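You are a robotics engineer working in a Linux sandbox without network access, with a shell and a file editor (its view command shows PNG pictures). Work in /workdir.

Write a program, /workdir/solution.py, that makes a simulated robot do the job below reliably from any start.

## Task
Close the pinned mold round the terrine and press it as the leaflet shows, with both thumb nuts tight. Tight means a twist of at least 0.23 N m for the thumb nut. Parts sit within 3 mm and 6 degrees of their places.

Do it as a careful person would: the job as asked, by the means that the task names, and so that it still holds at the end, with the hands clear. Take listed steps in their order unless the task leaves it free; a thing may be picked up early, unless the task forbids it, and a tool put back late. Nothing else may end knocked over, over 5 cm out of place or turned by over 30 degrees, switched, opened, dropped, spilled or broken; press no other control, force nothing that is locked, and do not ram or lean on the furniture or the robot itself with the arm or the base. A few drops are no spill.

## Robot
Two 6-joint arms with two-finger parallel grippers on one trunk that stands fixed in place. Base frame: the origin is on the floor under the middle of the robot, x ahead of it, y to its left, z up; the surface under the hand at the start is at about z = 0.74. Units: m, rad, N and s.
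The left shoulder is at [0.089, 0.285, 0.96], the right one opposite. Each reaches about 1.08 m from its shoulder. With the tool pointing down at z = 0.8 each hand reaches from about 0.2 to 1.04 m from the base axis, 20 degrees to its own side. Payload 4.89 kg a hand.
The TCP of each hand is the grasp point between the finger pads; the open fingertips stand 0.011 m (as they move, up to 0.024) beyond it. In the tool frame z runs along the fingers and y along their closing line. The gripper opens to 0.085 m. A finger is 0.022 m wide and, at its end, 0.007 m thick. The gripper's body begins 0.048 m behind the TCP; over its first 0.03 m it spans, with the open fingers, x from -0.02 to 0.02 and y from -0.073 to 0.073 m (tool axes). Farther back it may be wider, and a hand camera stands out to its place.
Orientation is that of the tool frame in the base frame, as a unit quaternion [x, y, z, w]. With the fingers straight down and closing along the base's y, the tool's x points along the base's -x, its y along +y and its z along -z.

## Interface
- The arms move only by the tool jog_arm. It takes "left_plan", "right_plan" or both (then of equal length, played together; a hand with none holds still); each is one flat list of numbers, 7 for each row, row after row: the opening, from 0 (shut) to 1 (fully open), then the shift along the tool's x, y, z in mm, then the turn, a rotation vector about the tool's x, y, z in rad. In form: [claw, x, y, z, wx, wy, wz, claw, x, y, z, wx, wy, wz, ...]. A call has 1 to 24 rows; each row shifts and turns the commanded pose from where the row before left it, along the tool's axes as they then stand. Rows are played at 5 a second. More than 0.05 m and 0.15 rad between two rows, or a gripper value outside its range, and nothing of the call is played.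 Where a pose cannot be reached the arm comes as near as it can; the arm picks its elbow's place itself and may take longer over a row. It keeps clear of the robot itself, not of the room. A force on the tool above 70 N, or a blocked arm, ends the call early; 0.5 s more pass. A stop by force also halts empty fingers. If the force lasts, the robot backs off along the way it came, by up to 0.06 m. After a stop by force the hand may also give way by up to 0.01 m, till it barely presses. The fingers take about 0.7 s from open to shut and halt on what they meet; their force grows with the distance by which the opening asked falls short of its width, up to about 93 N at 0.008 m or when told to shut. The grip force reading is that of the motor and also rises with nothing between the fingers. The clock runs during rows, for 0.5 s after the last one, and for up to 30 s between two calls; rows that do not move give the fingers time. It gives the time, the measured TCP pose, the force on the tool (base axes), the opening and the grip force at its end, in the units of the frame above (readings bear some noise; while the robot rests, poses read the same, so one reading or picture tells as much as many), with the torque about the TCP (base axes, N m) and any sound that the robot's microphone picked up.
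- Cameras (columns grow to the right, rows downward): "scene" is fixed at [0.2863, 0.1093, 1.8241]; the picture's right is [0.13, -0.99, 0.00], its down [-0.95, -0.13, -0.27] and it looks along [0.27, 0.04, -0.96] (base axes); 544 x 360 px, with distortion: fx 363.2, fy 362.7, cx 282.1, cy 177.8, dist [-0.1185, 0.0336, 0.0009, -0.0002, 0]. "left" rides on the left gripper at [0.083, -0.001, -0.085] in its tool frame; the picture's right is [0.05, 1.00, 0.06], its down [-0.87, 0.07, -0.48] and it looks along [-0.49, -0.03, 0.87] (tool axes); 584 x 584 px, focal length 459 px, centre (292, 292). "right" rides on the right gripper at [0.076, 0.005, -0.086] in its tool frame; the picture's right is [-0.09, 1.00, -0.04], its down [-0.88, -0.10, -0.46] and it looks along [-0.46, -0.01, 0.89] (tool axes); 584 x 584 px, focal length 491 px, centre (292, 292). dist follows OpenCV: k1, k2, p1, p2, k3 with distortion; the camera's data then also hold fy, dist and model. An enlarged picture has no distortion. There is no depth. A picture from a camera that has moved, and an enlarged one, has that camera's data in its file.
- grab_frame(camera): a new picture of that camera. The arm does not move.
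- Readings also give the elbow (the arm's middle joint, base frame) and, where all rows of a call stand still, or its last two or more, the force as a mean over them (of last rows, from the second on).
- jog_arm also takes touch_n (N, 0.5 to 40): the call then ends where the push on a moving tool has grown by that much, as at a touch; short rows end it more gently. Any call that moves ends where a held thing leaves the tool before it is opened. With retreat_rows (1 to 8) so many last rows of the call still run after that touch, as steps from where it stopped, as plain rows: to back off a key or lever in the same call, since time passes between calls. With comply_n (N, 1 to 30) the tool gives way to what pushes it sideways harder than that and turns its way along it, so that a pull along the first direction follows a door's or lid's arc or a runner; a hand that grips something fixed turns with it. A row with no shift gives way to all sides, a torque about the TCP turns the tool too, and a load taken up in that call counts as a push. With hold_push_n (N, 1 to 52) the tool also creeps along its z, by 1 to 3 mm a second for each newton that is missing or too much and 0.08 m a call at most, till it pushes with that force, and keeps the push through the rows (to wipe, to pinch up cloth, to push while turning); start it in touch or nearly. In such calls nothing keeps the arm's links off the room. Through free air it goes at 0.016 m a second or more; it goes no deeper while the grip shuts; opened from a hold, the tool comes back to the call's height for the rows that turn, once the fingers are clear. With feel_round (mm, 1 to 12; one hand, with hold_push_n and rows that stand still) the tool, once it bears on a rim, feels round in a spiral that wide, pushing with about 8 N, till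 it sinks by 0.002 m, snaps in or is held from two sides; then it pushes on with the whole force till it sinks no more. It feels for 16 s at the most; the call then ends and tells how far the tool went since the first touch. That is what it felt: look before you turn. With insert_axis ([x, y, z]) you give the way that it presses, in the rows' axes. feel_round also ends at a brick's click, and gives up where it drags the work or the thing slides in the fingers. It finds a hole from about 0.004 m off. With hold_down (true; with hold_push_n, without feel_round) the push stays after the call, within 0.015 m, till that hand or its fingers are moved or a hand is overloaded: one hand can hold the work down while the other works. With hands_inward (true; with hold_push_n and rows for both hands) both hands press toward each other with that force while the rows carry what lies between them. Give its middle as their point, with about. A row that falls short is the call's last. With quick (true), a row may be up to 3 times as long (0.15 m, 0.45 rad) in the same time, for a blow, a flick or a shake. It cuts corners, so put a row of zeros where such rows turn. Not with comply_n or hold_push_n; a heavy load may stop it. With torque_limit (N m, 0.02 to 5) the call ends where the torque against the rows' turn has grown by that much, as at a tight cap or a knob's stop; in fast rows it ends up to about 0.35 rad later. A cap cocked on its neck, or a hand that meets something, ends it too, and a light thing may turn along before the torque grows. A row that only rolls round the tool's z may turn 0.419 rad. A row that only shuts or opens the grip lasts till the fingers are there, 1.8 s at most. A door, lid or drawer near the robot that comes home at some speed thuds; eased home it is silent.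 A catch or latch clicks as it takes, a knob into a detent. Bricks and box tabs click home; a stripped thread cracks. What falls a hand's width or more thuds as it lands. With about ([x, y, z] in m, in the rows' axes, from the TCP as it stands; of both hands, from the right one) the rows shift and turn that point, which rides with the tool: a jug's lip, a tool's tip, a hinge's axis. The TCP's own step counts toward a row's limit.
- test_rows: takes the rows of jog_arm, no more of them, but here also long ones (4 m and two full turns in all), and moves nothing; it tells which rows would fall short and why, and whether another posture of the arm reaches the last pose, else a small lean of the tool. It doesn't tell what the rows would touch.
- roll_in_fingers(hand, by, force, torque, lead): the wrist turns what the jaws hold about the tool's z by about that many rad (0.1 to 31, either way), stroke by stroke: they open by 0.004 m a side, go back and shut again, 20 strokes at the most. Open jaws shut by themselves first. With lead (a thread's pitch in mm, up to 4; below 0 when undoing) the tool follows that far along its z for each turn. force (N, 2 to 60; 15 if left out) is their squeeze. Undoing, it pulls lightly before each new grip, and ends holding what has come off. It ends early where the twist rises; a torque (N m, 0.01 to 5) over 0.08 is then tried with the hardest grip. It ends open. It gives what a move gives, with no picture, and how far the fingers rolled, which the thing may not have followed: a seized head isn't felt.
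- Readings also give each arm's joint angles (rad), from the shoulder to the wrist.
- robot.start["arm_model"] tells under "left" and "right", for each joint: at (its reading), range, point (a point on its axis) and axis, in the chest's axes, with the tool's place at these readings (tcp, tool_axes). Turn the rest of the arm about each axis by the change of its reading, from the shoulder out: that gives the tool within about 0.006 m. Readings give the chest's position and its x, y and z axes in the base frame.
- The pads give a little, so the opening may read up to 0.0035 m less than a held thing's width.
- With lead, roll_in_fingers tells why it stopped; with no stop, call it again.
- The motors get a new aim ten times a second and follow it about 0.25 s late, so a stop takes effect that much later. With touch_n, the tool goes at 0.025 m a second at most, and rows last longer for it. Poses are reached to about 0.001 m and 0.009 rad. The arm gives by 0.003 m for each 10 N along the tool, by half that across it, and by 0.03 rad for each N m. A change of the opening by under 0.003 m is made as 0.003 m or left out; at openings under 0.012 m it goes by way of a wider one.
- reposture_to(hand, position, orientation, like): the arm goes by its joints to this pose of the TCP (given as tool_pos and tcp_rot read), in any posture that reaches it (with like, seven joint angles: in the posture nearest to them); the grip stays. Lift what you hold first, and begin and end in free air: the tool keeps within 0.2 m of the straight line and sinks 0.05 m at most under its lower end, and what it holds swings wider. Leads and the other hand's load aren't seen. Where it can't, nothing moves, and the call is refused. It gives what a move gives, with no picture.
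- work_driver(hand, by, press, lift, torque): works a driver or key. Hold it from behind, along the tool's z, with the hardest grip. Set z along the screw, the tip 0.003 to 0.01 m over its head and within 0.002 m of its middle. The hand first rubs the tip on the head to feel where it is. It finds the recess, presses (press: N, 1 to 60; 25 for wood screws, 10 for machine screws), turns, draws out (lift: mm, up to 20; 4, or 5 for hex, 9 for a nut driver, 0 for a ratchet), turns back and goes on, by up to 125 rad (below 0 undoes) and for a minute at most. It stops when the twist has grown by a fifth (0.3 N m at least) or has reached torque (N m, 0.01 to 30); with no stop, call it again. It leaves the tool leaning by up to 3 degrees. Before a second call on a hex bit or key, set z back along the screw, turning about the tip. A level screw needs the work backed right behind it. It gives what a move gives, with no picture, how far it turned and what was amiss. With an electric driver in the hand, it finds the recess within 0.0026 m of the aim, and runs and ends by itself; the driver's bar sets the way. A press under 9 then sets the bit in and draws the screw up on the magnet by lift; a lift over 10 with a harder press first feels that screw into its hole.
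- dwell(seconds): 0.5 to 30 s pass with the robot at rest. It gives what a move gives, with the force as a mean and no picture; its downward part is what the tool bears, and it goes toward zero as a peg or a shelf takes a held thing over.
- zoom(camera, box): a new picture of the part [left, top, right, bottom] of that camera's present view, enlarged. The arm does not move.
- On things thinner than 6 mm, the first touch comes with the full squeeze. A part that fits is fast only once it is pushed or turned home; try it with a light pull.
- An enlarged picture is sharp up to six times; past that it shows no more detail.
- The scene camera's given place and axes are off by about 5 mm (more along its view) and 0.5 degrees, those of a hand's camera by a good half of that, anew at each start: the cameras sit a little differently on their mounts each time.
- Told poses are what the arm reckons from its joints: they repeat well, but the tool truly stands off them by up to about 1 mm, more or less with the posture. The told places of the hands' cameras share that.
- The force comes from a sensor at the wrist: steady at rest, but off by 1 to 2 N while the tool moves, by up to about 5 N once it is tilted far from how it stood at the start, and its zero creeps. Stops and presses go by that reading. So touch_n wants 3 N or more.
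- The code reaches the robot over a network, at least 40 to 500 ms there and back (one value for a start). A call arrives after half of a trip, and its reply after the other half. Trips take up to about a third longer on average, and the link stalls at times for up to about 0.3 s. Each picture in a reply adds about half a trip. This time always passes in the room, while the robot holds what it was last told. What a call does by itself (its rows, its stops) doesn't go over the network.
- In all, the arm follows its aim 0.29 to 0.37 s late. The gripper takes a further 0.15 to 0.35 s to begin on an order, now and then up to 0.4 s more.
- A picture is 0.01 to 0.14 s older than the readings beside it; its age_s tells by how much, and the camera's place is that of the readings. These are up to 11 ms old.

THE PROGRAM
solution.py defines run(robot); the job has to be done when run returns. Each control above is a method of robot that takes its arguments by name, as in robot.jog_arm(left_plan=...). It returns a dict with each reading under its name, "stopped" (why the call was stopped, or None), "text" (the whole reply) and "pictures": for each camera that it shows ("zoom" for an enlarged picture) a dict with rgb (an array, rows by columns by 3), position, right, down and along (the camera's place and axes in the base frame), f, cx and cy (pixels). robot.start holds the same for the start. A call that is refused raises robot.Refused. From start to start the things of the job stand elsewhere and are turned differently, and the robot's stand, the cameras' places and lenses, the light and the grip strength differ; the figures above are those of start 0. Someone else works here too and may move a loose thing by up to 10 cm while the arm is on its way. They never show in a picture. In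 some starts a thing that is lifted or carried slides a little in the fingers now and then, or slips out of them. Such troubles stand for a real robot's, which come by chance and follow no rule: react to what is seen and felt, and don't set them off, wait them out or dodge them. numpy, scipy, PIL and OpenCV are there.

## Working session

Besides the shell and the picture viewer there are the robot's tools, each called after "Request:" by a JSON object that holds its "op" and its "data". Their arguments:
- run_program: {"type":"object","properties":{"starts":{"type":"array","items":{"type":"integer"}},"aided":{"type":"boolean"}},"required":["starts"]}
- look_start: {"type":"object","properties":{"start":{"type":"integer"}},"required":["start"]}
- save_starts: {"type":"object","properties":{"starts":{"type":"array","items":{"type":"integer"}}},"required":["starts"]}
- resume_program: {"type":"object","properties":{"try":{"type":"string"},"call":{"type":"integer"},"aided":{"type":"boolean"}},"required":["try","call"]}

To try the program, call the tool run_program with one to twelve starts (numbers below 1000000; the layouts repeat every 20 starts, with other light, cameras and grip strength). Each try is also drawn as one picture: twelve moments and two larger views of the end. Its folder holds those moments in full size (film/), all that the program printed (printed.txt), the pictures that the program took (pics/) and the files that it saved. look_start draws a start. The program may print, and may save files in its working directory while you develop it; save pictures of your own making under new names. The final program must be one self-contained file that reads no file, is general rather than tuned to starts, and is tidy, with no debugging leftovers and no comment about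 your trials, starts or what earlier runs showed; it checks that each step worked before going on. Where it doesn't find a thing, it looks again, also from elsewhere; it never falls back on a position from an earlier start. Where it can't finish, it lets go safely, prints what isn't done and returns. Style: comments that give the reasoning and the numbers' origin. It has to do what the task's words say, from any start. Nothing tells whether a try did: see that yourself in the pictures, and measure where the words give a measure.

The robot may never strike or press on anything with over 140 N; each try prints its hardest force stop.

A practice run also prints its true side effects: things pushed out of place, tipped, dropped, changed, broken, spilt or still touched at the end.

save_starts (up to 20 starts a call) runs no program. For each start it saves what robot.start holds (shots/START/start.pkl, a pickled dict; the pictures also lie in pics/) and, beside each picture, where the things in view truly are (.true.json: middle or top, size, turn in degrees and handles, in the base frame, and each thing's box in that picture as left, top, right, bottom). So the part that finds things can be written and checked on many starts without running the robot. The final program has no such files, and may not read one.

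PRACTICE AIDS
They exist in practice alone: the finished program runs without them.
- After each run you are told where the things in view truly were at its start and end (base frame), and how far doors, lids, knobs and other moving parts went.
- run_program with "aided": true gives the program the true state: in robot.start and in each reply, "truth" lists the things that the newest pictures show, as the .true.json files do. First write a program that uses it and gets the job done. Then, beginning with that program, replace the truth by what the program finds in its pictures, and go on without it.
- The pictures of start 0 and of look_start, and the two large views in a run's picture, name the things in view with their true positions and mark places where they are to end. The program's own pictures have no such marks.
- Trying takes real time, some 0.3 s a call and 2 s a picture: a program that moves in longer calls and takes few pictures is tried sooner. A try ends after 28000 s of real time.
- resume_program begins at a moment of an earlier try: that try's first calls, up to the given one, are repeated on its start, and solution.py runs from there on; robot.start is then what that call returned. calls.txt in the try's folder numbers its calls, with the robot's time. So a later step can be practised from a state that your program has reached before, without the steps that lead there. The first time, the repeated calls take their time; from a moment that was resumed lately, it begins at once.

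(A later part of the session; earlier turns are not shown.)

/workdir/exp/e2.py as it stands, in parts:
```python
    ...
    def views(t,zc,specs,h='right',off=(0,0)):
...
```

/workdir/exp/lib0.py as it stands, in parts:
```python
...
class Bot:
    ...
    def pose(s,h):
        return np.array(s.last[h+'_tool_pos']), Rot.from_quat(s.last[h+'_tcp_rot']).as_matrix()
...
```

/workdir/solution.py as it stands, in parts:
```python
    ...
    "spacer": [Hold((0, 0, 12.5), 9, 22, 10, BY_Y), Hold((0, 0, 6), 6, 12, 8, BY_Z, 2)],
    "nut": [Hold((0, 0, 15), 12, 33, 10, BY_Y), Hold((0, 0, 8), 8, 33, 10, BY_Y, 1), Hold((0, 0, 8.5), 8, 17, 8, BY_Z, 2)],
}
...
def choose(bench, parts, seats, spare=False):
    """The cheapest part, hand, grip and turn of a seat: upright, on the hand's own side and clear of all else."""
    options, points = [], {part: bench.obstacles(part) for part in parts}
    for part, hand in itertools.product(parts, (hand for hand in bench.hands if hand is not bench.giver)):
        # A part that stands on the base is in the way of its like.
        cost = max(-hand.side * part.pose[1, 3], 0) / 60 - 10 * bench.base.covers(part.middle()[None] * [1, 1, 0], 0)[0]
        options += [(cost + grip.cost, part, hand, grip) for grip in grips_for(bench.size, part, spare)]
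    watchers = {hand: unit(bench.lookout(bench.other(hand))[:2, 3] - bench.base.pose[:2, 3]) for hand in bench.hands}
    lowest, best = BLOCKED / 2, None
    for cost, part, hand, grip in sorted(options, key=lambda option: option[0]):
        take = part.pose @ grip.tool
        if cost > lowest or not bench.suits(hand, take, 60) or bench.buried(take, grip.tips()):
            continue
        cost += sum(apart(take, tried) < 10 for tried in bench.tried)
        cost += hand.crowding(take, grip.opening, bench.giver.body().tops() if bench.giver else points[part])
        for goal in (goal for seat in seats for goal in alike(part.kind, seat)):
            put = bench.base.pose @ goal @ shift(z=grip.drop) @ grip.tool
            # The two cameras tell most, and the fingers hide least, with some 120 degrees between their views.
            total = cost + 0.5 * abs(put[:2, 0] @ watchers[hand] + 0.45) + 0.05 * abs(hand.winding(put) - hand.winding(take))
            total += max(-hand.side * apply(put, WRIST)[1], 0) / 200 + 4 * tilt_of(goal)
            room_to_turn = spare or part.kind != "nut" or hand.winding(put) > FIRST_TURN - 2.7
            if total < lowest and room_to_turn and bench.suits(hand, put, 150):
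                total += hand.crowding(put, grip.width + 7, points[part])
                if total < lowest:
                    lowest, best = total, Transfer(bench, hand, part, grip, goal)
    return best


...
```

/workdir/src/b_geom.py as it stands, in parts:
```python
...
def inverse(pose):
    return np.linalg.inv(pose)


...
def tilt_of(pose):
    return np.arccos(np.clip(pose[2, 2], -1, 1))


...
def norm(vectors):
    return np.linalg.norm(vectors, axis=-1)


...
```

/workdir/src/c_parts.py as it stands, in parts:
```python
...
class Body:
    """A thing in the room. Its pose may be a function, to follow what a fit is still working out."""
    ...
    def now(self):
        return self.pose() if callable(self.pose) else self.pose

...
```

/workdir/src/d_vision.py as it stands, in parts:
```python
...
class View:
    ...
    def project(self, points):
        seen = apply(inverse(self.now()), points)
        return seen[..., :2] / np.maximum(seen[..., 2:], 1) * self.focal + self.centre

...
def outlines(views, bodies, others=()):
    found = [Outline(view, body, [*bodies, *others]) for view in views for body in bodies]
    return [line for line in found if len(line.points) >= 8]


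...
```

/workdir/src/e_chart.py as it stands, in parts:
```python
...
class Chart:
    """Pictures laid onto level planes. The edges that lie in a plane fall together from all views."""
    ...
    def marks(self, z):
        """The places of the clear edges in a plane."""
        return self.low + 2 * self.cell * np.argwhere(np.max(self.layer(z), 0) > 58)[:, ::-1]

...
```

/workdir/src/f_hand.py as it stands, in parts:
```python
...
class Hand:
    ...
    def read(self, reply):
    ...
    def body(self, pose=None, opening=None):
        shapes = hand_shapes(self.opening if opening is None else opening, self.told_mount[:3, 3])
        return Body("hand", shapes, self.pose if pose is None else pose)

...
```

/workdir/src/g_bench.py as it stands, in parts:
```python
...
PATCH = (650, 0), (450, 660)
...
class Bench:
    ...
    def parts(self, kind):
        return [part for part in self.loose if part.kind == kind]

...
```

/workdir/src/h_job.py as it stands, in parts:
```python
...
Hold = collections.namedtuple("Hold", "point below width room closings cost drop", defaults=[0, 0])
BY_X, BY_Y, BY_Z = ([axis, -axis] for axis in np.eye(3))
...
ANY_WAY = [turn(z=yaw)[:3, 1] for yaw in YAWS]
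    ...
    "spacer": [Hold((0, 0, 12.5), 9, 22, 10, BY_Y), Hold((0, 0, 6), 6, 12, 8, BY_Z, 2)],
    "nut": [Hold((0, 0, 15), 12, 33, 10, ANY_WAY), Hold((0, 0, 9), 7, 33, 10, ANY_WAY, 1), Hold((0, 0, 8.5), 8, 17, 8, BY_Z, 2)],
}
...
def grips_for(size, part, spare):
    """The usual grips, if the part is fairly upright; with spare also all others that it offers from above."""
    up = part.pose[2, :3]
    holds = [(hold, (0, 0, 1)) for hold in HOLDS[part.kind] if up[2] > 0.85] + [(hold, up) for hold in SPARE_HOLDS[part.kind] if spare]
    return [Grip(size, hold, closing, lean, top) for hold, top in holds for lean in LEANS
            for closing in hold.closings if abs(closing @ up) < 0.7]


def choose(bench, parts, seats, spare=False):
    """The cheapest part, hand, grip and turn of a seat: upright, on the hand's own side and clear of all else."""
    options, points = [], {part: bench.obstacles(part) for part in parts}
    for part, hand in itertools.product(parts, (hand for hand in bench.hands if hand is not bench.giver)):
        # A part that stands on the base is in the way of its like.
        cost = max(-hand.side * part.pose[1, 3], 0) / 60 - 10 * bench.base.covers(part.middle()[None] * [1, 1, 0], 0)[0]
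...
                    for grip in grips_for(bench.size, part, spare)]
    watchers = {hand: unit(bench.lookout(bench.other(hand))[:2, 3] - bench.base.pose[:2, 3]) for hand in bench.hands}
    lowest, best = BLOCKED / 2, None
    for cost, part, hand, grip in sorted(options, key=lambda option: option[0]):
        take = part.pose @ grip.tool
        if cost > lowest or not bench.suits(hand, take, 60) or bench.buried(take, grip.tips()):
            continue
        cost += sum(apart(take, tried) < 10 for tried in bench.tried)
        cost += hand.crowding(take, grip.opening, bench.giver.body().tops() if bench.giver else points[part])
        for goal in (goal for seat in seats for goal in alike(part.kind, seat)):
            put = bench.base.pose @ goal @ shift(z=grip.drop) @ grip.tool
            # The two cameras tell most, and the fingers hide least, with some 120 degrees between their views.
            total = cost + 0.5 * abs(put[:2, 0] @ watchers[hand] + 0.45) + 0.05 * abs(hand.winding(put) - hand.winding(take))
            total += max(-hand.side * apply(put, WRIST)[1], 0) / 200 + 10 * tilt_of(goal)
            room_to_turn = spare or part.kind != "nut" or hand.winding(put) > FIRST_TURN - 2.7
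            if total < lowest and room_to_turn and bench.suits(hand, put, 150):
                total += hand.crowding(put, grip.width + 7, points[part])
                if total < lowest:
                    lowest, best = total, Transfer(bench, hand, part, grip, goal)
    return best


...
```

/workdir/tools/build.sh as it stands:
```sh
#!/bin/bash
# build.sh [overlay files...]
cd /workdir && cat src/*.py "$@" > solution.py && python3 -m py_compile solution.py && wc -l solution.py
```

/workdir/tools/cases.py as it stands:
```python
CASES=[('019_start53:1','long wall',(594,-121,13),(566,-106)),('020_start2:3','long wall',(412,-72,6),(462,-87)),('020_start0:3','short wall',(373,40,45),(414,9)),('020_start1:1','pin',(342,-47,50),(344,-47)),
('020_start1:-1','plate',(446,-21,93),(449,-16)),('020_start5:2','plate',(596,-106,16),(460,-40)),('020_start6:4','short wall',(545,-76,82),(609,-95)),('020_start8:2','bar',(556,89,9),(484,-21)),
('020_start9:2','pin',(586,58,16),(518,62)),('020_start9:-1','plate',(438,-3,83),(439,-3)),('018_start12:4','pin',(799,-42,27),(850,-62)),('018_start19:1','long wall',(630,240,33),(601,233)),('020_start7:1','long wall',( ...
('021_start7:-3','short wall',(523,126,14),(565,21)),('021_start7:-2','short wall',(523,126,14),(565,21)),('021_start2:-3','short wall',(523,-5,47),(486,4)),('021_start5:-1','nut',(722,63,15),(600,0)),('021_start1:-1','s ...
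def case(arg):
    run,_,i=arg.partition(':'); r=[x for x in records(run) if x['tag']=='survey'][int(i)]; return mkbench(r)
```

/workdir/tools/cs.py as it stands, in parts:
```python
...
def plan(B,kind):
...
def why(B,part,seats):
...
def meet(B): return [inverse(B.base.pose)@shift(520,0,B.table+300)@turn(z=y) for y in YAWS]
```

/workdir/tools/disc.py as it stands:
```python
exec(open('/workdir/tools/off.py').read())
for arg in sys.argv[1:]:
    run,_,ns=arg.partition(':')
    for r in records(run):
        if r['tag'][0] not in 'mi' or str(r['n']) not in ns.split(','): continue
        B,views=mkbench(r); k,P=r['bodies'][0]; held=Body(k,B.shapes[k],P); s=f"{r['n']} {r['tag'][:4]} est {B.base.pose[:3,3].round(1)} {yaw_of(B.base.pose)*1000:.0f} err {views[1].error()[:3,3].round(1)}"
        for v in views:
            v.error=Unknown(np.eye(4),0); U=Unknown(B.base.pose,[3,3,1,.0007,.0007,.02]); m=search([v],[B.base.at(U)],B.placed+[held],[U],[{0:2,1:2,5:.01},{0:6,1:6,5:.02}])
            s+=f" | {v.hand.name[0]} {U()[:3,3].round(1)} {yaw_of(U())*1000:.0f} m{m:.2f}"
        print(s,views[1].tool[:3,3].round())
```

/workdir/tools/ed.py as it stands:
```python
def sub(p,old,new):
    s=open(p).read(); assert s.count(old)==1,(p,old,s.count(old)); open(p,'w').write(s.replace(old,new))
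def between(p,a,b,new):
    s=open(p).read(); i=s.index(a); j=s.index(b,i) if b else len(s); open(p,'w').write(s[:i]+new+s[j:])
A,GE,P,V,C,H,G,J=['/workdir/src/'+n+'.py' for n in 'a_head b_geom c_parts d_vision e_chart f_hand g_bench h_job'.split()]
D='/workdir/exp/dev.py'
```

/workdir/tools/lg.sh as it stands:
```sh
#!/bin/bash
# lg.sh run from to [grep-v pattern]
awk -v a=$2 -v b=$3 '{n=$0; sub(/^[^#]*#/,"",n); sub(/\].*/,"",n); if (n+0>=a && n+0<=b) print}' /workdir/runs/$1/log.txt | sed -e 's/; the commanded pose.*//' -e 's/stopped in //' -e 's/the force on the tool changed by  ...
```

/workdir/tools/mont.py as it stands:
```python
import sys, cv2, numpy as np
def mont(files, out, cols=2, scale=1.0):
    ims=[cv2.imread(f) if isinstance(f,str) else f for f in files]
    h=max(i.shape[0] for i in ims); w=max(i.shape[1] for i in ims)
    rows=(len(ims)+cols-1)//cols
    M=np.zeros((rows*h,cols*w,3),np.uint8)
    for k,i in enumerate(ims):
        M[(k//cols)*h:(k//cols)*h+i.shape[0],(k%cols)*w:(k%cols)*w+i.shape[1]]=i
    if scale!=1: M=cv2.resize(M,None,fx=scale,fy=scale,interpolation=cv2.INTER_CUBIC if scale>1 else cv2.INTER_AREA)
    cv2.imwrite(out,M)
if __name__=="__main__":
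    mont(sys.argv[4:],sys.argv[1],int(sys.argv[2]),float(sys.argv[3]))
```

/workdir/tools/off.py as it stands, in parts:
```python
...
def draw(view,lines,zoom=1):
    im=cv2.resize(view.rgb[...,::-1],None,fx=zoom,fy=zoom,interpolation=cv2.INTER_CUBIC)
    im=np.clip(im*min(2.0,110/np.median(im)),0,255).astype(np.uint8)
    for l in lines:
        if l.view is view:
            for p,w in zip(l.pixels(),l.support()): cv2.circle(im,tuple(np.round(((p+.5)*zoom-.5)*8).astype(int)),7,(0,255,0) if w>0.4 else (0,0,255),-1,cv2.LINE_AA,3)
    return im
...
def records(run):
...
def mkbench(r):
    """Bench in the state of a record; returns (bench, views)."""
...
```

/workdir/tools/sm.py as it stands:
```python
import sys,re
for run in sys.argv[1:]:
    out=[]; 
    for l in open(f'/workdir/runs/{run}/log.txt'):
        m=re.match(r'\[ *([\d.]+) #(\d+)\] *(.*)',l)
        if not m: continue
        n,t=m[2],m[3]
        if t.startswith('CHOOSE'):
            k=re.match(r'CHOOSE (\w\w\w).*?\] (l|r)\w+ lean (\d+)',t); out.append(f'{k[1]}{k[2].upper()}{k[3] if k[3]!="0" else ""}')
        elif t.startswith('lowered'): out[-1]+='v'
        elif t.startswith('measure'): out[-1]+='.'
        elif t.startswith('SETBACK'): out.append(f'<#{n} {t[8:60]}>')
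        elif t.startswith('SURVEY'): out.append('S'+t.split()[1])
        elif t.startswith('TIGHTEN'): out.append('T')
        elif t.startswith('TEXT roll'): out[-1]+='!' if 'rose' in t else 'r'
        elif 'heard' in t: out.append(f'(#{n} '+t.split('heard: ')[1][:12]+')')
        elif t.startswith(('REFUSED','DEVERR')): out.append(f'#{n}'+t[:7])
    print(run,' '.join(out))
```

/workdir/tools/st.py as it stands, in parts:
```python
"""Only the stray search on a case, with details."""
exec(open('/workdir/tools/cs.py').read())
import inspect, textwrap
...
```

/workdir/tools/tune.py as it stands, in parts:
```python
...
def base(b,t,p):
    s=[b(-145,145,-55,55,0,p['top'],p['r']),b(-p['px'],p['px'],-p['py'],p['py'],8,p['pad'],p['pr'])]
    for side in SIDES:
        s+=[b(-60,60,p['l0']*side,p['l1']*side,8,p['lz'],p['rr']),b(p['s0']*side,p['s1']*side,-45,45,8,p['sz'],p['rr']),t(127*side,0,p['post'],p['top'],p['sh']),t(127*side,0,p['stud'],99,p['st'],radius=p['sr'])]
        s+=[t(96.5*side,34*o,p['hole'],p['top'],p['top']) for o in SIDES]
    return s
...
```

View /workdir/v/a.png

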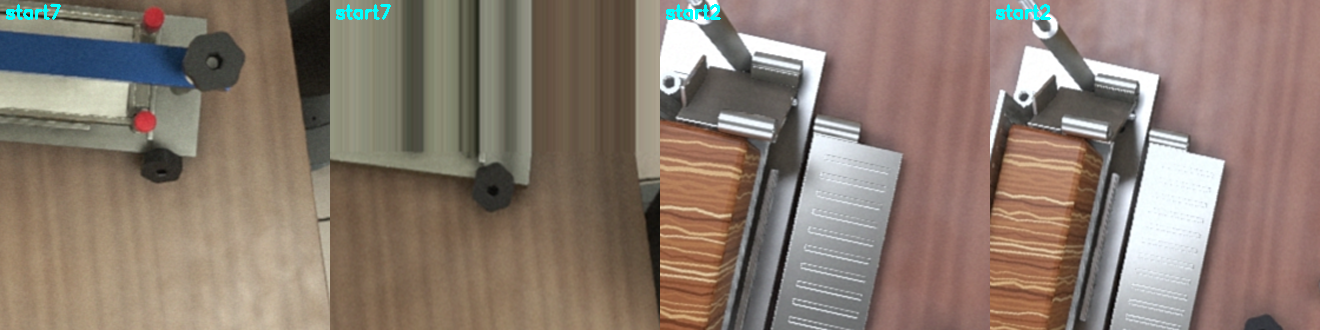

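```bash
cd /workdir && export OMP_NUM_THREADS=1; python3 - <<'E'
exec(open('tools/ed.py').read())
sub(J,"""[Hold((0, 0, 15), 12, 33, 10, BY_Y), Hold((0, 0, 8), 8, 33, 10, BY_Y, 1), Hold((0, 0, 8.5), 8, 17, 8, BY_Z, 2)],""",
"""[Hold((0, 0, 15), 12, 33, 10, ANY_WAY), Hold((0, 0, 9), 7, 33, 10, ANY_WAY, 1), Hold((0, 0, 8.5), 8, 17, 8, BY_Z, 2)],""")
sub(J,"+ 4 * tilt_of(goal)","+ 10 * tilt_of(goal)")
sub(J,"""        options += [(cost + grip.cost, part, hand, grip) for grip in grips_for(bench.size, part, spare)]
""","""        # Fingers that close level come down equally deep on both sides.
        options += [(cost + grip.cost + 6 * abs((part.pose @ grip.tool)[2, 1]), part, hand, grip)
                    for grip in grips_for(bench.size, part, spare)]
""")
E
cat > tools/pr.py <<'E'
"""Planning on a survey record as it was recorded: run:idx:kind"""
exec(open('/workdir/tools/cs.py').read())
for arg in sys.argv[1:]:
    run,i,kind=arg.split(':'); kind=kind.replace('_',' '); B,views=case(run+':'+i); R=[x for x in records(run) if x['tag']=='survey']
    B.stands=[p[:2,3] for k,p in R[0]['loose']]+[B.base.pose[:2,3]]; ch=Chart(views[:24:2],*PATCH,1.4); B.marks=np.vstack([ch.marks(4*np.round(B.table/4)+b) for b in (0,8)])
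    p=B.parts(kind)[-1]; why(B,p,meet(B)); t0=time.time(); print(arg,(inverse(B.base.pose)@p.pose)[:3,3].round(),p.pose[2,:3].round(2),plan(B,kind),round(time.time()-t0))
E
python3 tools/pr.py 022_start7:-1:nut 022_start0:-1:nut 022_start0:-6:nut 022_start0:-8:nut 021_start5:-1:nut 021_start1:-1:spacer
```

```text
{('l', 'buried'): 62, ('l', 'crowd'): 39, ('l', 'reach'): 14, ('l', 'ok'): 11, ('r', 'reach'): 30, ('r', 'crowd'): 34, ('r', 'buried'): 46, ('r', 'ok'): 16}
022_start7:-1:nut [125. -58.   6.] [-0.48  0.67  0.56] detour 156 l22>43 at[ 0  0 16] c0.7 tilt 0 2
{('l', 'buried'): 20, ('l', 'put'): 23, ('l', 'ok'): 25, ('l', 'suits'): 4, ('l', 'reach'): 8, ('l', 'crowd'): 18, ('r', 'buried'): 22, ('r', 'put'): 33, ('r', 'ok'): 31, ('r', 'reach'): 8, ('r', 'crowd'): 4}
022_start0:-1:nut [  69. -222.   15.] [-0.82  0.57  0.01] detour 156 l32>58 at[0 0 9] c0 tilt 0 5
{('l', 'buried'): 30, ('l', 'put'): 24, ('l', 'ok'): 29, ('l', 'reach'): 15, ('r', 'reach'): 84, ('r', 'buried'): 4, ('r', 'crowd'): 10}
022_start0:-6:nut [285. 159.  14.] [-0.8   0.6   0.01] detour 156 l33>58 at[ 0  0 16] c0 tilt 0 2
{('l', 'reach'): 14, ('l', 'put'): 14, ('l', 'buried'): 18, ('l', 'ok'): 33, ('l', 'crowd'): 19, ('r', 'reach'): 62, ('r', 'ok'): 8, ('r', 'put'): 4, ('r', 'crowd'): 20, ('r', 'buried'): 2, ('r', 'suits'): 2}
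022_start0:-8:nut [242. -31.  14.] [-0.69  0.72 -0.  ] detour 156 l35>58 at[ 0  0 16] c0 tilt 0 3
{('l', 'buried'): 84, ('l', 'reach'): 7, ('l', 'ok'): 3, ('l', 'crowd'): 4, ('r', 'buried'): 72, ('r', 'reach'): 10, ('r', 'suits'): 4, ('r', 'ok'): 6, ('r', 'crowd'): 6}
021_start5:-1:nut [ 110. -264.   15.] [-0.73  0.69 -0.  ] detour 156 l0>13 at[0 0 8] c2 tilt 90 2
{('l', 'crowd'): 14, ('l', 'ok'): 14, ('r', 'crowd'): 14, ('r', 'ok'): 14}
021_start1:-1:spacer [107.  -9. 131.] [-1.    0.01 -0.02] detour 54 l1>60 at[0 0 6] c0.3 tilt 90 4
```

```bash
cd /workdir && tools/build.sh exp/dev.py && rm -rf /tmp/src_023 && cp -r src /tmp/src_023
```

```text
1800 solution.py
```

Request:
{"op": "run_program", "data": {"starts": [56,60,61,62,63,64,65,73]}}

```text
start 56: the program ran to its end; ended at 1248 s after 518 calls; force stops 0; side effects: none; picture: runs/023_start56/film.png
truly, at the start (base frame, m): terrine press base middle [0.471, 0.054, 0.813], turned -9.0 degrees; pork terrine middle [0.502, -0.289, 0.775], turned -91.0 degrees; long mold wall middle [0.469, 0.347, 0.774], turned -88.0 degrees; long mold wall middle [0.558, 0.446, 0.774], turned -122.0 degrees; short mold wall middle [0.579, 0.185, 0.774], turned 89.0 degrees; short mold wall middle [0.744, 0.396, 0.774], turned 138.0 degrees; mold pin middle [0.783, 0.293, 0.791], turned -70.0 degrees; mold pin middle [0.798, 0.257, 0.791], turned -70.0 degrees; mold pin middle [0.811, 0.22, 0.791], turned -70.0 degrees; mold pin middle [0.824, 0.184, 0.791], turned -70.0 degrees; pressing plate middle [0.739, -0.147, 0.762], turned -57.0 degrees; press bar middle [0.743, 0.131, 0.75], turned -81.0 degrees; press spacer middle [0.854, -0.036, 0.75], turned 158.0 degrees; press spacer middle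 [0.653, 0.218, 0.75], turned -4.0 degrees; thumb nut middle [0.663, -0.006, 0.752], turned -34.0 degrees; thumb nut middle [0.648, 0.382, 0.752], turned 98.0 degrees
truly, at the end (base frame, m): terrine press base middle [0.47, 0.054, 0.813], turned -9.0 degrees; long mold wall middle [0.476, 0.087, 0.784], turned 171.0 degrees; long mold wall middle [0.465, 0.021, 0.784], turned 171.0 degrees; short mold wall middle [0.561, 0.039, 0.784], turned -10.0 degrees; short mold wall middle [0.38, 0.069, 0.784], turned 171.0 degrees; mold pin middle [0.383, 0.102, 0.789], turned -129.0 degrees; mold pin middle [0.558, 0.006, 0.789], turned -128.0 degrees; mold pin middle [0.569, 0.072, 0.789], turned -69.0 degrees; mold pin middle [0.373, 0.036, 0.789], turned -70.0 degrees; pressing plate middle [0.471, 0.055, 0.825], turned -9.0 degrees; press bar middle [0.471, 0.054, 0.849], turned 171.0 degrees; press spacer middle [0.592, 0.035, 0.861], turned 179.0 degrees; press spacer middle [0.348, 0.074, 0.861], turned -43.0 degrees; thumb nut middle [0.593, 0.035, 0.875], turned 81.0 degrees; thumb nut middle [0.348, 0.074, 0.875], turned -159.0 degrees; small yellow board middle [0.5, -0.189, 0.748], turned -54.0 degrees
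Setback: the pin slipped out of the fingers
The mold is closed and pressed, and both thumb nuts are tight.
time 1248.1 calls 518

start 60: the program ran to its end; ended at 1024 s after 429 calls; force stops 0; side effects: none; picture: runs/023_start60/film.png
truly, at the start (base frame, m): terrine press base middle [0.47, 0.104, 0.814], turned -139.0 degrees; pork terrine middle [0.623, -0.177, 0.77], turned 174.0 degrees; long mold wall middle [0.57, 0.409, 0.772], turned -79.0 degrees; long mold wall middle [0.609, 0.431, 0.772], turned -79.0 degrees; short mold wall middle [0.766, 0.391, 0.772], turned -98.0 degrees; short mold wall middle [0.501, 0.404, 0.772], turned -146.0 degrees; mold pin middle [0.825, 0.207, 0.791], turned -88.0 degrees; mold pin middle [0.827, 0.165, 0.791], turned -88.0 degrees; mold pin middle [0.829, 0.123, 0.791], turned -88.0 degrees; mold pin middle [0.831, 0.081, 0.791], turned -88.0 degrees; pressing plate middle [0.819, -0.198, 0.76], turned -78.0 degrees; press bar middle [0.717, 0.192, 0.746], turned -87.0 degrees; press spacer middle [0.709, -0.067, 0.746], turned 130.0 degrees; press spacer middle [0.949, -0.171, 0.746], turned -94.0 degrees; thumb nut middle [0.788, -0.013, 0.749], turned -125.0 degrees; thumb nut middle [0.8, 0.435, 0.749], turned -102.0 degrees
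truly, at the end (base frame, m): terrine press base middle [0.47, 0.105, 0.814], turned -139.0 degrees; long mold wall middle [0.447, 0.132, 0.783], turned -139.0 degrees; long mold wall middle [0.494, 0.078, 0.783], turned -139.0 degrees; short mold wall middle [0.395, 0.04, 0.783], turned -139.0 degrees; short mold wall middle [0.546, 0.169, 0.783], turned 40.0 degrees; mold pin middle [0.524, 0.198, 0.789], turned -20.0 degrees; mold pin middle [0.417, 0.012, 0.789], turned -169.0 degrees; mold pin middle [0.571, 0.143, 0.789], turned -139.0 degrees; mold pin middle [0.37, 0.065, 0.789], turned -171.0 degrees; pressing plate middle [0.47, 0.104, 0.827], turned 41.0 degrees; press bar middle [0.471, 0.105, 0.853], turned -139.0 degrees; press spacer middle [0.571, 0.192, 0.866], turned 142.0 degrees; press spacer middle [0.37, 0.017, 0.866], turned -53.0 degrees; thumb nut middle [0.37, 0.017, 0.881], turned -126.0 degrees; thumb nut middle [0.571, 0.192, 0.881], turned -132.0 degrees; small yellow board middle [0.693, -0.311, 0.744], turned -69.0 degrees
The mold is closed and pressed, and both thumb nuts are tight.
time 1024.3 calls 429

start 61: the program ran to its end; ended at 1379 s after 585 calls; force stops 0; side effects: none; picture: runs/023_start61/film.png
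truly, at the start (base frame, m): terrine press base middle [0.447, -0.017, 0.825], turned 177.0 degrees; pork terrine middle [0.769, -0.442, 0.775], turned -14.0 degrees; long mold wall middle [0.517, 0.284, 0.782], turned -106.0 degrees; long mold wall middle [0.622, 0.218, 0.782], turned -93.0 degrees; short mold wall middle [0.833, 0.277, 0.782], turned -145.0 degrees; short mold wall middle [0.697, 0.227, 0.782], turned -60.0 degrees; mold pin middle [0.784, -0.022, 0.801], turned -93.0 degrees; mold pin middle [0.782, -0.065, 0.801], turned -93.0 degrees; mold pin middle [0.78, -0.108, 0.801], turned -93.0 degrees; mold pin middle [0.778, -0.15, 0.801], turned -93.0 degrees; pressing plate middle [0.447, -0.264, 0.777], turned -50.0 degrees; press bar middle [0.695, -0.002, 0.755], turned -95.0 degrees; press spacer middle [0.608, -0.139, 0.755], turned -114.0 degrees; press spacer middle [0.687, -0.277, 0.755], turned -53.0 degrees; thumb nut middle [0.769, -0.309, 0.758], turned 20.0 degrees; thumb nut middle [0.448, 0.162, 0.758], turned -69.0 degrees
truly, at the end (base frame, m): terrine press base middle [0.447, -0.019, 0.825], turned 177.0 degrees; long mold wall middle [0.445, -0.055, 0.793], turned 177.0 degrees; long mold wall middle [0.449, 0.018, 0.793], turned 177.0 degrees; short mold wall middle [0.346, -0.012, 0.793], turned 177.0 degrees; short mold wall middle [0.548, -0.024, 0.793], turned -2.0 degrees; mold pin middle [0.552, 0.013, 0.799], turned -93.0 degrees; mold pin middle [0.345, 0.024, 0.799], turned -33.0 degrees; mold pin middle [0.549, -0.06, 0.799], turned -2.0 degrees; mold pin middle [0.342, -0.048, 0.799], turned -62.0 degrees; pressing plate middle [0.447, -0.019, 0.838], turned -3.0 degrees; press bar middle [0.448, -0.018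, 0.865], turned -3.0 degrees; press spacer middle [0.312, -0.011, 0.877], turned -85.0 degrees; press spacer middle [0.582, -0.026, 0.877], turned -26.0 degrees; thumb nut middle [0.311, -0.011, 0.893], turned 88.0 degrees; thumb nut middle [0.583, -0.026, 0.893], turned -92.0 degrees; pin holder middle [0.78, -0.085, 0.767], turned -93.0 degrees
Setback: the plate slipped out of the fingers
Setback: the spacer is not where it was
The mold is closed and pressed, and both thumb nuts are tight.
time 1379.0 calls 585

start 62: the program ran to its end; ended at 2329 s after 1127 calls; force stops 0; side effects: none; picture: runs/023_start62/film.png
truly, at the start (base frame, m): terrine press base middle [0.493, -0.095, 0.815], turned -104.0 degrees; pork terrine middle [0.554, -0.38, 0.77], turned -68.0 degrees; long mold wall middle [0.563, 0.183, 0.776], turned -73.0 degrees; long mold wall middle [0.712, 0.174, 0.776], turned -106.0 degrees; short mold wall middle [0.993, 0.098, 0.776], turned -170.0 degrees; short mold wall middle [0.732, -0.009, 0.776], turned 60.0 degrees; mold pin middle [0.901, -0.091, 0.794], turned -121.0 degrees; mold pin middle [0.881, -0.123, 0.794], turned -121.0 degrees; mold pin middle [0.861, -0.156, 0.794], turned -121.0 degrees; mold pin middle [0.842, -0.189, 0.794], turned -121.0 degrees; pressing plate middle [0.823, -0.517, 0.765], turned 109.0 degrees; press bar middle [0.788, -0.138, 0.752], turned -106.0 degrees; press spacer middle [0.708, -0.139, 0.752], turned -31.0 degrees; press spacer middle [0.746, 0.1, 0.752], turned 19.0 degrees; thumb nut middle [0.651, -0.175, 0.755], turned -137.0 degrees; thumb nut middle [0.746, 0.146, 0.755], turned 6.0 degrees
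truly, at the end (base frame, m): terrine press base middle [0.49, -0.096, 0.815], turned -105.0 degrees; pork terrine middle [0.491, -0.096, 0.785], turned -105.0 degrees; long mold wall middle [0.522, -0.104, 0.786], turned 75.0 degrees; long mold wall middle [0.459, -0.087, 0.786], turned -105.0 degrees; short mold wall middle [0.466, -0.183, 0.786], turned -106.0 degrees; short mold wall middle [0.513, -0.009, 0.786], turned 75.0 degrees; mold pin middle [0.435, -0.176, 0.792], turned -104.0 degrees; mold pin middle [0.546, -0.015, 0.792], turned 14.0 degrees; mold pin middle [0.482, 0.002, 0.792], turned -103.0 degrees; mold pin middle [0.497, -0.194, 0.792], turned -109.0 degrees; pressing plate middle [0.491, -0.095, 0.826], turned 75.0 degrees; press bar middle [0.49, -0.097, 0.85], turned -105.0 degrees; press spacer middle [0.459, -0.214, 0.862], turned -45.0 degrees; press spacer middle [0.522, 0.021, 0.862], turned 6.0 degrees; thumb nut middle [0.522, 0.021, 0.876], turned -54.0 degrees; thumb nut middle [0.459, -0.214, 0.876], turned 58.0 degrees
Setback: the long wall slipped out of the fingers
Setback: the left hand met something on its way
Setback: the left hand met something on its way
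Setback: the left hand met something on its way
Setback: the spacer does not go in
The mold is closed and pressed, and both thumb nuts are tight.
time 2329.1 calls 1127

start 63: the program ran to its end; ended at 1242 s after 434 calls; force stops 0; side effects: none; picture: runs/023_start63/film.png
truly, at the start (base frame, m): terrine press base middle [0.509, -0.118, 0.819], turned 177.0 degrees; pork terrine middle [0.466, -0.328, 0.781], turned -29.0 degrees; long mold wall middle [0.571, 0.292, 0.779], turned -82.0 degrees; long mold wall middle [0.664, 0.305, 0.779], turned -70.0 degrees; short mold wall middle [0.496, 0.257, 0.779], turned -104.0 degrees; short mold wall middle [0.591, 0.064, 0.779], turned 104.0 degrees; mold pin middle [0.766, 0.161, 0.797], turned -70.0 degrees; mold pin middle [0.781, 0.125, 0.797], turned -70.0 degrees; mold pin middle [0.795, 0.087, 0.797], turned -70.0 degrees; mold pin middle [0.808, 0.049, 0.797], turned -70.0 degrees; pressing plate middle [0.785, -0.306, 0.767], turned -161.0 degrees; press bar middle [0.706, -0.067, 0.754], turned -98.0 degrees; press spacer middle [0.668, 0.039, 0.754], turned 54.0 degrees; press spacer middle [0.899, -0.278, 0.754], turned -107.0 degrees; thumb nut middle [0.813, -0.18, 0.757], turned -160.0 degrees; thumb nut middle [0.745, 0.287, 0.757], turned 113.0 degrees
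truly, at the end (base frame, m): terrine press base middle [0.505, -0.119, 0.819], turned 176.0 degrees; pork terrine middle [0.506, -0.119, 0.788], turned -4.0 degrees; long mold wall middle [0.503, -0.153, 0.789], turned 176.0 degrees; long mold wall middle [0.508, -0.085, 0.789], turned 176.0 degrees; short mold wall middle [0.412, -0.112, 0.789], turned 176.0 degrees; short mold wall middle [0.6, -0.126, 0.789], turned -4.0 degrees; mold pin middle [0.412, -0.078, 0.795], turned -124.0 degrees; mold pin middle [0.6, -0.159, 0.795], turned -63.0 degrees; mold pin middle [0.604, -0.092, 0.795], turned -63.0 degrees; mold pin middle [0.407, -0.145, 0.795], turned -64.0 degrees; pressing plate middle [0.505, -0.119, 0.831], turned 176.0 degrees; press bar middle [0.506, -0.119, 0.856], turned -4.0 degrees; press spacer middle [0.632, -0.128, 0.868], turned 50.0 degrees; press spacer middle [0.379, -0.11, 0.868], turned -82.0 degrees; thumb nut middle [0.379, -0.11, 0.883], turned 85.0 degrees; thumb nut middle [0.632, -0.128, 0.883], turned -13.0 degrees
The mold is closed and pressed, and both thumb nuts are tight.
time 1241.4 calls 434

start 64: the program ran to its end; ended at 1070 s after 433 calls; force stops 0; side effects: none; picture: runs/023_start64/film.png
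truly, at the start (base frame, m): terrine press base middle [0.457, 0.057, 0.805], turned -152.0 degrees; pork terrine middle [0.492, -0.161, 0.767], turned 133.0 degrees; long mold wall middle [0.503, 0.345, 0.767], turned -43.0 degrees; long mold wall middle [0.649, 0.323, 0.767], turned -95.0 degrees; short mold wall middle [0.691, 0.303, 0.767], turned 8.0 degrees; short mold wall middle [0.833, 0.4, 0.767], turned 87.0 degrees; mold pin middle [0.794, 0.083, 0.784], turned -88.0 degrees; mold pin middle [0.795, 0.045, 0.784], turned -88.0 degrees; mold pin middle [0.796, 0.007, 0.784], turned -88.0 degrees; mold pin middle [0.797, -0.031, 0.784], turned -88.0 degrees; pressing plate middle [0.704, -0.318, 0.755], turned -100.0 degrees; press bar middle [0.638, 0.05, 0.743], turned -82.0 degrees; press spacer middle [0.693, 0.041, 0.743], turned -99.0 degrees; press spacer middle [0.778, -0.088, 0.743], turned -84.0 degrees; thumb nut middle [0.737, 0.238, 0.745], turned 73.0 degrees; thumb nut middle [0.897, -0.285, 0.745], turned 50.0 degrees
truly, at the end (base frame, m): terrine press base middle [0.456, 0.057, 0.805], turned -152.0 degrees; pork terrine middle [0.457, 0.056, 0.775], turned -152.0 degrees; long mold wall middle [0.441, 0.085, 0.776], turned -153.0 degrees; long mold wall middle [0.472, 0.028, 0.776], turned -152.0 degrees; short mold wall middle [0.377, 0.015, 0.776], turned -152.0 degrees; short mold wall middle [0.536, 0.098, 0.776], turned 27.0 degrees; mold pin middle [0.552, 0.071, 0.782], turned -92.0 degrees; mold pin middle [0.359, 0.043, 0.782], turned -90.0 degrees; mold pin middle [0.523, 0.128, 0.782], turned -35.0 degrees; mold pin middle [0.39, -0.015, 0.782], turned -92.0 degrees; pressing plate middle [0.456, 0.056, 0.816],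 turned 28.0 degrees; press bar middle [0.457, 0.057, 0.84], turned -152.0 degrees; press spacer middle [0.563, 0.113, 0.851], turned -100.0 degrees; press spacer middle [0.35, 0.0, 0.851], turned -56.0 degrees; thumb nut middle [0.563, 0.113, 0.865], turned -80.0 degrees; thumb nut middle [0.35, 0.001, 0.865], turned -11.0 degrees
The mold is closed and pressed, and both thumb nuts are tight.
time 1069.4 calls 433

start 65: the program ran to its end; ended at 1120 s after 442 calls; force stops 0; side effects: none; picture: runs/023_start65/film.png
truly, at the start (base frame, m): terrine press base middle [0.46, -0.04, 0.802], turned 90.0 degrees; pork terrine middle [0.421, -0.412, 0.763], turned -18.0 degrees; long mold wall middle [0.419, 0.31, 0.764], turned -81.0 degrees; long mold wall middle [0.547, 0.228, 0.764], turned -86.0 degrees; short mold wall middle [0.706, 0.172, 0.764], turned -85.0 degrees; short mold wall middle [0.656, 0.245, 0.764], turned -68.0 degrees; mold pin middle [0.759, 0.066, 0.781], turned -96.0 degrees; mold pin middle [0.755, 0.028, 0.781], turned -96.0 degrees; mold pin middle [0.749, -0.01, 0.781], turned -96.0 degrees; mold pin middle [0.747, -0.048, 0.781], turned -96.0 degrees; pressing plate middle [0.631, -0.343, 0.752], turned -98.0 degrees; press bar middle [0.685, -0.043, 0.74], turned -84.0 degrees; press spacer middle [0.557, -0.122, 0.74], turned -121.0 degrees; press spacer middle [0.834, 0.231, 0.74], turned -19.0 degrees; thumb nut middle [0.725, -0.261, 0.742], turned 65.0 degrees; thumb nut middle [0.78, -0.4, 0.742], turned 81.0 degrees
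truly, at the end (base frame, m): terrine press base middle [0.46, -0.04, 0.802], turned 90.0 degrees; long mold wall middle [0.493, -0.04, 0.773], turned -90.0 degrees; long mold wall middle [0.428, -0.04, 0.773], turned -90.0 degrees; short mold wall middle [0.461, 0.051, 0.773], turned 89.0 degrees; short mold wall middle [0.46, -0.13, 0.773], turned -90.0 degrees; mold pin middle [0.428, 0.053, 0.779], turned -91.0 degrees; mold pin middle [0.494, 0.052, 0.779], turned -120.0 degrees; mold pin middle [0.493, -0.132, 0.779], turned -120.0 degrees; mold pin middle [0.427, -0.132, 0.779], turned -163.0 degrees; pressing plate middle [0.46, -0.04, 0.813], turned -90.0 degrees; press bar middle [0.461, -0.04, 0.838], turned -90.0 degrees; press spacer middle [0.46, -0.162, 0.849], turned -164.0 degrees; press spacer middle [0.46, 0.081, 0.849], turned -50.0 degrees; thumb nut middle [0.46, -0.162, 0.863], turned -47.0 degrees; thumb nut middle [0.46, 0.082, 0.863], turned 17.0 degrees; small yellow board middle [0.511, -0.331, 0.738], turned -107.0 degrees
The mold is closed and pressed, and both thumb nuts are tight.
time 1119.6 calls 442

start 73: the program ran to its end; ended at 1268 s after 497 calls; force stops 0; side effects: none; picture: runs/023_start73/film.png
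truly, at the start (base frame, m): terrine press base middle [0.538, -0.088, 0.801], turned 60.0 degrees; pork terrine middle [0.651, -0.473, 0.761], turned -66.0 degrees; long mold wall middle [0.648, 0.184, 0.761], turned -97.0 degrees; long mold wall middle [0.719, 0.238, 0.761], turned -98.0 degrees; short mold wall middle [0.835, 0.19, 0.761], turned 12.0 degrees; short mold wall middle [0.461, 0.18, 0.761], turned 138.0 degrees; mold pin middle [0.875, -0.014, 0.779], turned -89.0 degrees; mold pin middle [0.877, -0.054, 0.779], turned -89.0 degrees; mold pin middle [0.878, -0.094, 0.779], turned -89.0 degrees; mold pin middle [0.878, -0.134, 0.779], turned -89.0 degrees; pressing plate middle [0.774, -0.392, 0.749], turned -98.0 degrees; press bar middle [0.784, -0.127, 0.736], turned 87.0 degrees; press spacer middle [0.867, -0.366, 0.736], turned 87.0 degrees; press spacer middle [0.746, 0.193, 0.736], turned -70.0 degrees; thumb nut middle [0.907, -0.458, 0.739], turned -84.0 degrees; thumb nut middle [0.82, 0.118, 0.739], turned -120.0 degrees
truly, at the end (base frame, m): terrine press base middle [0.536, -0.087, 0.801], turned 61.0 degrees; long mold wall middle [0.565, -0.103, 0.771], turned -119.0 degrees; long mold wall middle [0.506, -0.069, 0.771], turned -119.0 degrees; short mold wall middle [0.489, -0.169, 0.771], turned -120.0 degrees; short mold wall middle [0.581, -0.004, 0.771], turned 60.0 degrees; mold pin middle [0.459, -0.154, 0.777], turned -118.0 degrees; mold pin middle [0.612, -0.019, 0.777], turned -10.0 degrees; mold pin middle [0.518, -0.188, 0.777], turned -91.0 degrees; mold pin middle [0.553, 0.015, 0.777], turned -30.0 degrees; pressing plate middle [0.535, -0.087, 0.813], turned -119.0 degrees; press bar middle [0.535, -0.086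, 0.838], turned 61.0 degrees; press spacer middle [0.474, -0.197, 0.85], turned -174.0 degrees; press spacer middle [0.598, 0.024, 0.85], turned -98.0 degrees; thumb nut middle [0.598, 0.024, 0.865], turned -41.0 degrees; thumb nut middle [0.473, -0.197, 0.865], turned -167.0 degrees; small yellow board middle [0.636, -0.345, 0.734], turned -98.0 degrees
Setback: the spacer slipped out of the fingers
The mold is closed and pressed, and both thumb nuts are tight.
time 1267.4 calls 497
```

```bash
cd /workdir; python3 tools/sm.py $(ls runs | grep ^023) | sed 's/ slipped out of the fingers/ slip/g'
```

```text
023_start56 S16 terR..v lonL..v lonL..v shoL10..v shoL10..v pinL...v pinL..v pinL...v pinL (#244 thud) <#244 the pin slip> S8 pinR85 pinL..v plaR..v barL..v spaL..v spaR..v nutL..v nutR..v Tr! Tr!
023_start60 S16 terR..v lonL..v lonL..v shoL10..v shoL10..v pinL..v pinL...v pinL..v pinL..v plaR..v barL..v spaR..v spaR10..v nutL..v nutR..v Tr! Tr!
023_start61 S16 terR...v lonL..v lonL...v shoL10..v shoL10..v pinR...v pinR..v pinR..v pinR...v plaR <#273 the plate slip> S7 plaR..v barR..v spaR <#382 the spacer is not where it was> S5 spaR..v spaR..v nutR..v nutL..v Trr! Trr!
023_start62 S16 terR..v lonL <#93 the long wall slip> S14 lonL...v lonL...v shoR10..v S12 shoL20 <#285 the left hand met something on its way> S12 S12 shoL20 <#414 the left hand met something on its way> S12 S12 shoL32 <#546 the left hand met something on its way> S12 S12 shoL20 shoL10...v.v pinR..v.v.v pinR..v pinR...v pinR10..v plaR..v barR..v.v..v spaL..v.v.v.v.v.v.v.v.v.v <#929 the spacer does not go in> S5 spaL..v spaR..v nutR..v nutL..v Tr! Tr!
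023_start63 S16 terR..v lonL..v lonL..v shoL10..v shoL10..v pinL..v pinL...v pinL..v pinL..v plaR..v barR..v spaR..v spaL..v nutR..v nutL..v Trr! Trr!
023_start64 S16 terR..v lonL..v lonL..v shoL10..v shoL10..v pinL..v pinR..v pinL...v pinL...v plaR..v barL..v spaL..v spaR..v nutL..v nutR..v Tr! Tr!
023_start65 S16 terR...v lonL..v lonL..v shoL10..v shoL20..v pinL...v pinR..v pinL..v pinR..v plaR..v barR..v spaL..v spaR..v nutR..v nutR..v Trr! Trr!
023_start73 S16 terR..v lonL..v lonL..v shoL10..v shoL20..v pinR..v pinR..v pinR10...v pinR10...v plaR..v barR..v spaL..v spaR <#326 the spacer slip> S4 spaR..v nutR...v nutL..v Tr! Tr!
```

```bash
cd /workdir && grep -E "CAL" runs/023_start62/log.txt | sed 's/  */ /g' | cut -c1-260; tools/lg.sh 023_start62 276 286 "go |SURV" | cut -c1-140; tools/lg.sh 023_start62 540 547 "go |SURV" | cut -c1-140; tools/lg.sh 023_start62 660 690 "go |SURV" | cut -c1-140 | head -9; tools/lg.sh 023_start62 865 1010 "go |SURV|feel|open_to|confirm" | sed 's/dpart.*OFF/OFF/' | cut -c1-150 | sed -n '1,12p;22,32p'
```

```text
[ 95.2 #65] CAL size 0.9608 base [493.8 -92.7 744.8] [ 2. -3. 1325.] [array([ 0.07, -2.04, 0.58]), array([ 0.82, 2.38, -0.17])] ba834:0.67 ba837:0.69 ba825:0.84 ba825:0.81 ba851:0.76 ba838:0.66 pa115:0.90 pa115:0.83 pa119:0.93 pa119:0.91
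[#279] CHOOSE short wall [990 101 743] left lean 20 at [8 -32 63] goal [274 -20 0]
[#282] confirm short wall [-1.4 3.4 2.1] [-0 1 -14] z 0.7 sh237:0.63
[#283] feel l [979 128 844] err [0.4 -0 -0.3] [-1 -6 2] F [1.3 0.6 0.5] w 25.7 
[#284] confirm short wall [0.5 0.3 0.8] [-1 3 0] z 1.5 sh239:0.57 sh327:0.63
[#285] feel l [978 127 826] err [0.5 -0.2 16.6] [-2 -7 4] F [0.4 -0.4 1.1] w 25.7 TOUCH
[#285] SETBACK the left hand met something on its way
[#286] open_to 32.7 -> 32.9 F [0.9 0.9 0.2]
[#540] CHOOSE short wall [990 101 744] left lean 32 at [13 -32 63] goal [274 -19 0]
[#543] confirm short wall [-0.8 3.8 1.9] [-0 0 6] z 1.0 sh216:0.65
[#544] feel l [972 125 844] err [-0.8 -1.4 -0.4] [2 1 -2] F [1 0 0.1] w 25.1 
[#545] confirm short wall [0.6 0.1 0.6] [0 1 -4] z 1.6 sh219:0.60 sh355:0.61
[#546] feel l [973 126 822] err [0.3 0 12.2] [-0 2 2] F [0.8 -0.3 1.3] w 25.1 TOUCH
[#546] SETBACK the left hand met something on its way
[#547] open_to 32.1 -> 32.5 F [1 -0.3 0.2]
[#669] CHOOSE short wall [990 101 744] left lean 20 at [13 -32 71] goal [274 -20 0]
[#672] confirm short wall [-1.4 3.4 1.1] [-1 1 -4] z 0.7 sh239:0.65
[#673] feel l [973 128 844] err [-1.1 1 -0 ] [9 -1 -1] F [0.8 0.2 0.4] w 25.7 
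[#674] confirm short wall [0.4 0.6 0.6] [0 2 -0] z 1.3 sh239:0.47 sh325:0.63
[#675] feel l [973 127 817] err [0.1 0.4 0 ] [-3 2 -3] F [0.4 -0.5 0.6] w 25.7 
[#676] open_to 0 -> 15.2 F [0.5 -0.5 0.9]
[#681] feel l [566 200 828] err [-0.5 0.4 -0.3] [-0 -3 0] F [0.3 -0.2 -0.7] w 15.2 
[#682] feel l [566 201 818] err [-0.5 0.5 13.6] [-0 -3 0] F [1.5 0 0.5] w 15.2 TOUCH
[#683] open_to 22.4 -> 22.0 F [1.1 -0.2 0.3]
[#866] INSPECT bar dbase [-0 -0 -0] [-0 -0 -0] OFF [-0.3 0.4 1.2] [-36 -3 0] ba173:0.67 ba122:0.85 ba266:0.85 ba423:0.62 [0.68, 0.68, 0.68, 0.68, 0.85
[#867] CHOOSE spacer [745 104 744] left lean 0 at [0 0 26] goal [122 0 110]
[#879] measure spacer dbase [2.2 -1.2 -0.6] [-0 -0 -2] OFF [-0.6 -4.2 51.9] [10 -10 1] sp83:0.73 ba201:0.72 ba447:0.69 [0.7, 0.7, 0.69, 0.69, 0.71]
[#882] measure spacer dbase [-0.4 -0.1 -0.1] [0 0 0] OFF [0.1 0.6 32.1] [-1 -6 1] sp83:0.71 ba201:0.74 ba435:0.69 [0.71, 0.71, 0.71, 0.71, 0.74]
[#883] lowered (0, 0) [0.42 28.09]
[#887] measure spacer dbase [-0.2 -0 -0.1] [0 0 -0] OFF [-0.1 -0.5 31.9] [1 3 2] sp83:0.71 ba203:0.75 ba434:0.70 [0.71, 0.71, 0.71, 0.71, 0.75]
[#888] lowered (0, 0) [0.63 27.38]
[#892] measure spacer dbase [0.3 -0 -0.1] [-0 -0 -0] OFF [0.1 -0 32.4] [-4 -4 2] sp83:0.72 ba201:0.74 ba435:0.70 [0.71, 0.71, 0.71, 0.71, 0.74]
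[#893] lowered (0, 0.8) [1.18 27.6 ]
[#897] measure spacer dbase [0.2 -0.2 0 ] [-0 -0 -0] OFF [-0.3 -0.7 32.6] [6 -6 1] sp83:0.72 ba200:0.73 ba435:0.70 [0.71, 0.71, 0.71, 0.71, 0.73]
[#898] lowered (0, -0.8) [1.32 27.46]
[#902] measure spacer dbase [0.1 0.3 -0.1] [0 0 0] OFF [0.2 0.5 32.1] [-5 3 1] sp83:0.72 ba203:0.73 ba433:0.70 [0.71, 0.71, 0.71, 0.71, 0.73]
[#927] measure spacer dbase [0 -0.1 0 ] [0 0 0] OFF [-0.3 -0.3 32 ] [3 -4 0] sp83:0.71 ba200:0.73 ba434:0.69 [0.7, 0.7, 0.7, 0.7, 0.73]
[#928] lowered (-1.5, 0) [1.36 27.67]
[#998] CHOOSE spacer [746 104 744] left lean 0 at [0 0 26] goal [122 0 110]
[#1010] measure spacer dbase [-1.1 -1.9 0.9] [-0 -0 1] OFF [-1.8 -0.5 49.3] [2 8 1] sp76:0.68 ba192:0.76 sp19:0.56 ba444:0.70 [0.71, 0.71, 0.71, 0.71,
```

```bash
cd /workdir && cat > tools/rv.py <<'E'
exec(open('/workdir/tools/off.py').read())
rows=[]
for n in sys.argv[2:]:
    r=[x for x in records(sys.argv[1]) if x['n']==int(n)][0]; B,views=mkbench(r); k,P=r['bodies'][0]; b=Body(k,B.shapes[k],P); ims=[]
    for v in views:
        L=outlines([v],[b,B.base],B.placed+[views[0].hand.body(views[0].tool,views[0].opening)]); im=draw(v,L,4); c=v.project(P[:3,3])*4; h=int(4*28*v.focal/norm(v.now()[:3,3]-P[:3,3]))
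        ims.append(cv2.resize(cv2.getRectSubPix(im,(2*h,2*h),tuple(c)),(450,450),interpolation=cv2.INTER_AREA))
    rows.append(np.hstack(ims))
cv2.imwrite('/workdir/v/a.png',np.hstack(rows))
E
python3 tools/rv.py 023_start62 892 1013; python3 tools/disc.py 023_start62:866,892,1013
```

```text
866 ibar est [493.8 -94.6 745.7] 1325 err [ 0.3  3.2 -0.9] | r [493.9 -94.6 745.9] 1324 m0.86 | l [492.5 -91.8 744.3] 1331 m0.59 [ 398.  193. 1084.]
892 mspa est [495.6 -92.9 744.7] 1323 err [-1.8 -1.  -0.6] | l [495.8 -92.9 744.4] 1324 m0.75 | r [493.3 -93.2 745.7] 1325 m0.72 [ 690. -334. 1095.]
1013 mspa est [494.  -93.6 745.5] 1324 err [-0.3 -0.2 -0.6] | l [494.2 -93.6 745.8] 1326 m0.74 | r [493.7 -93.1 745.8] 1325 m0.70 [ 690. -331. 1093.]
```

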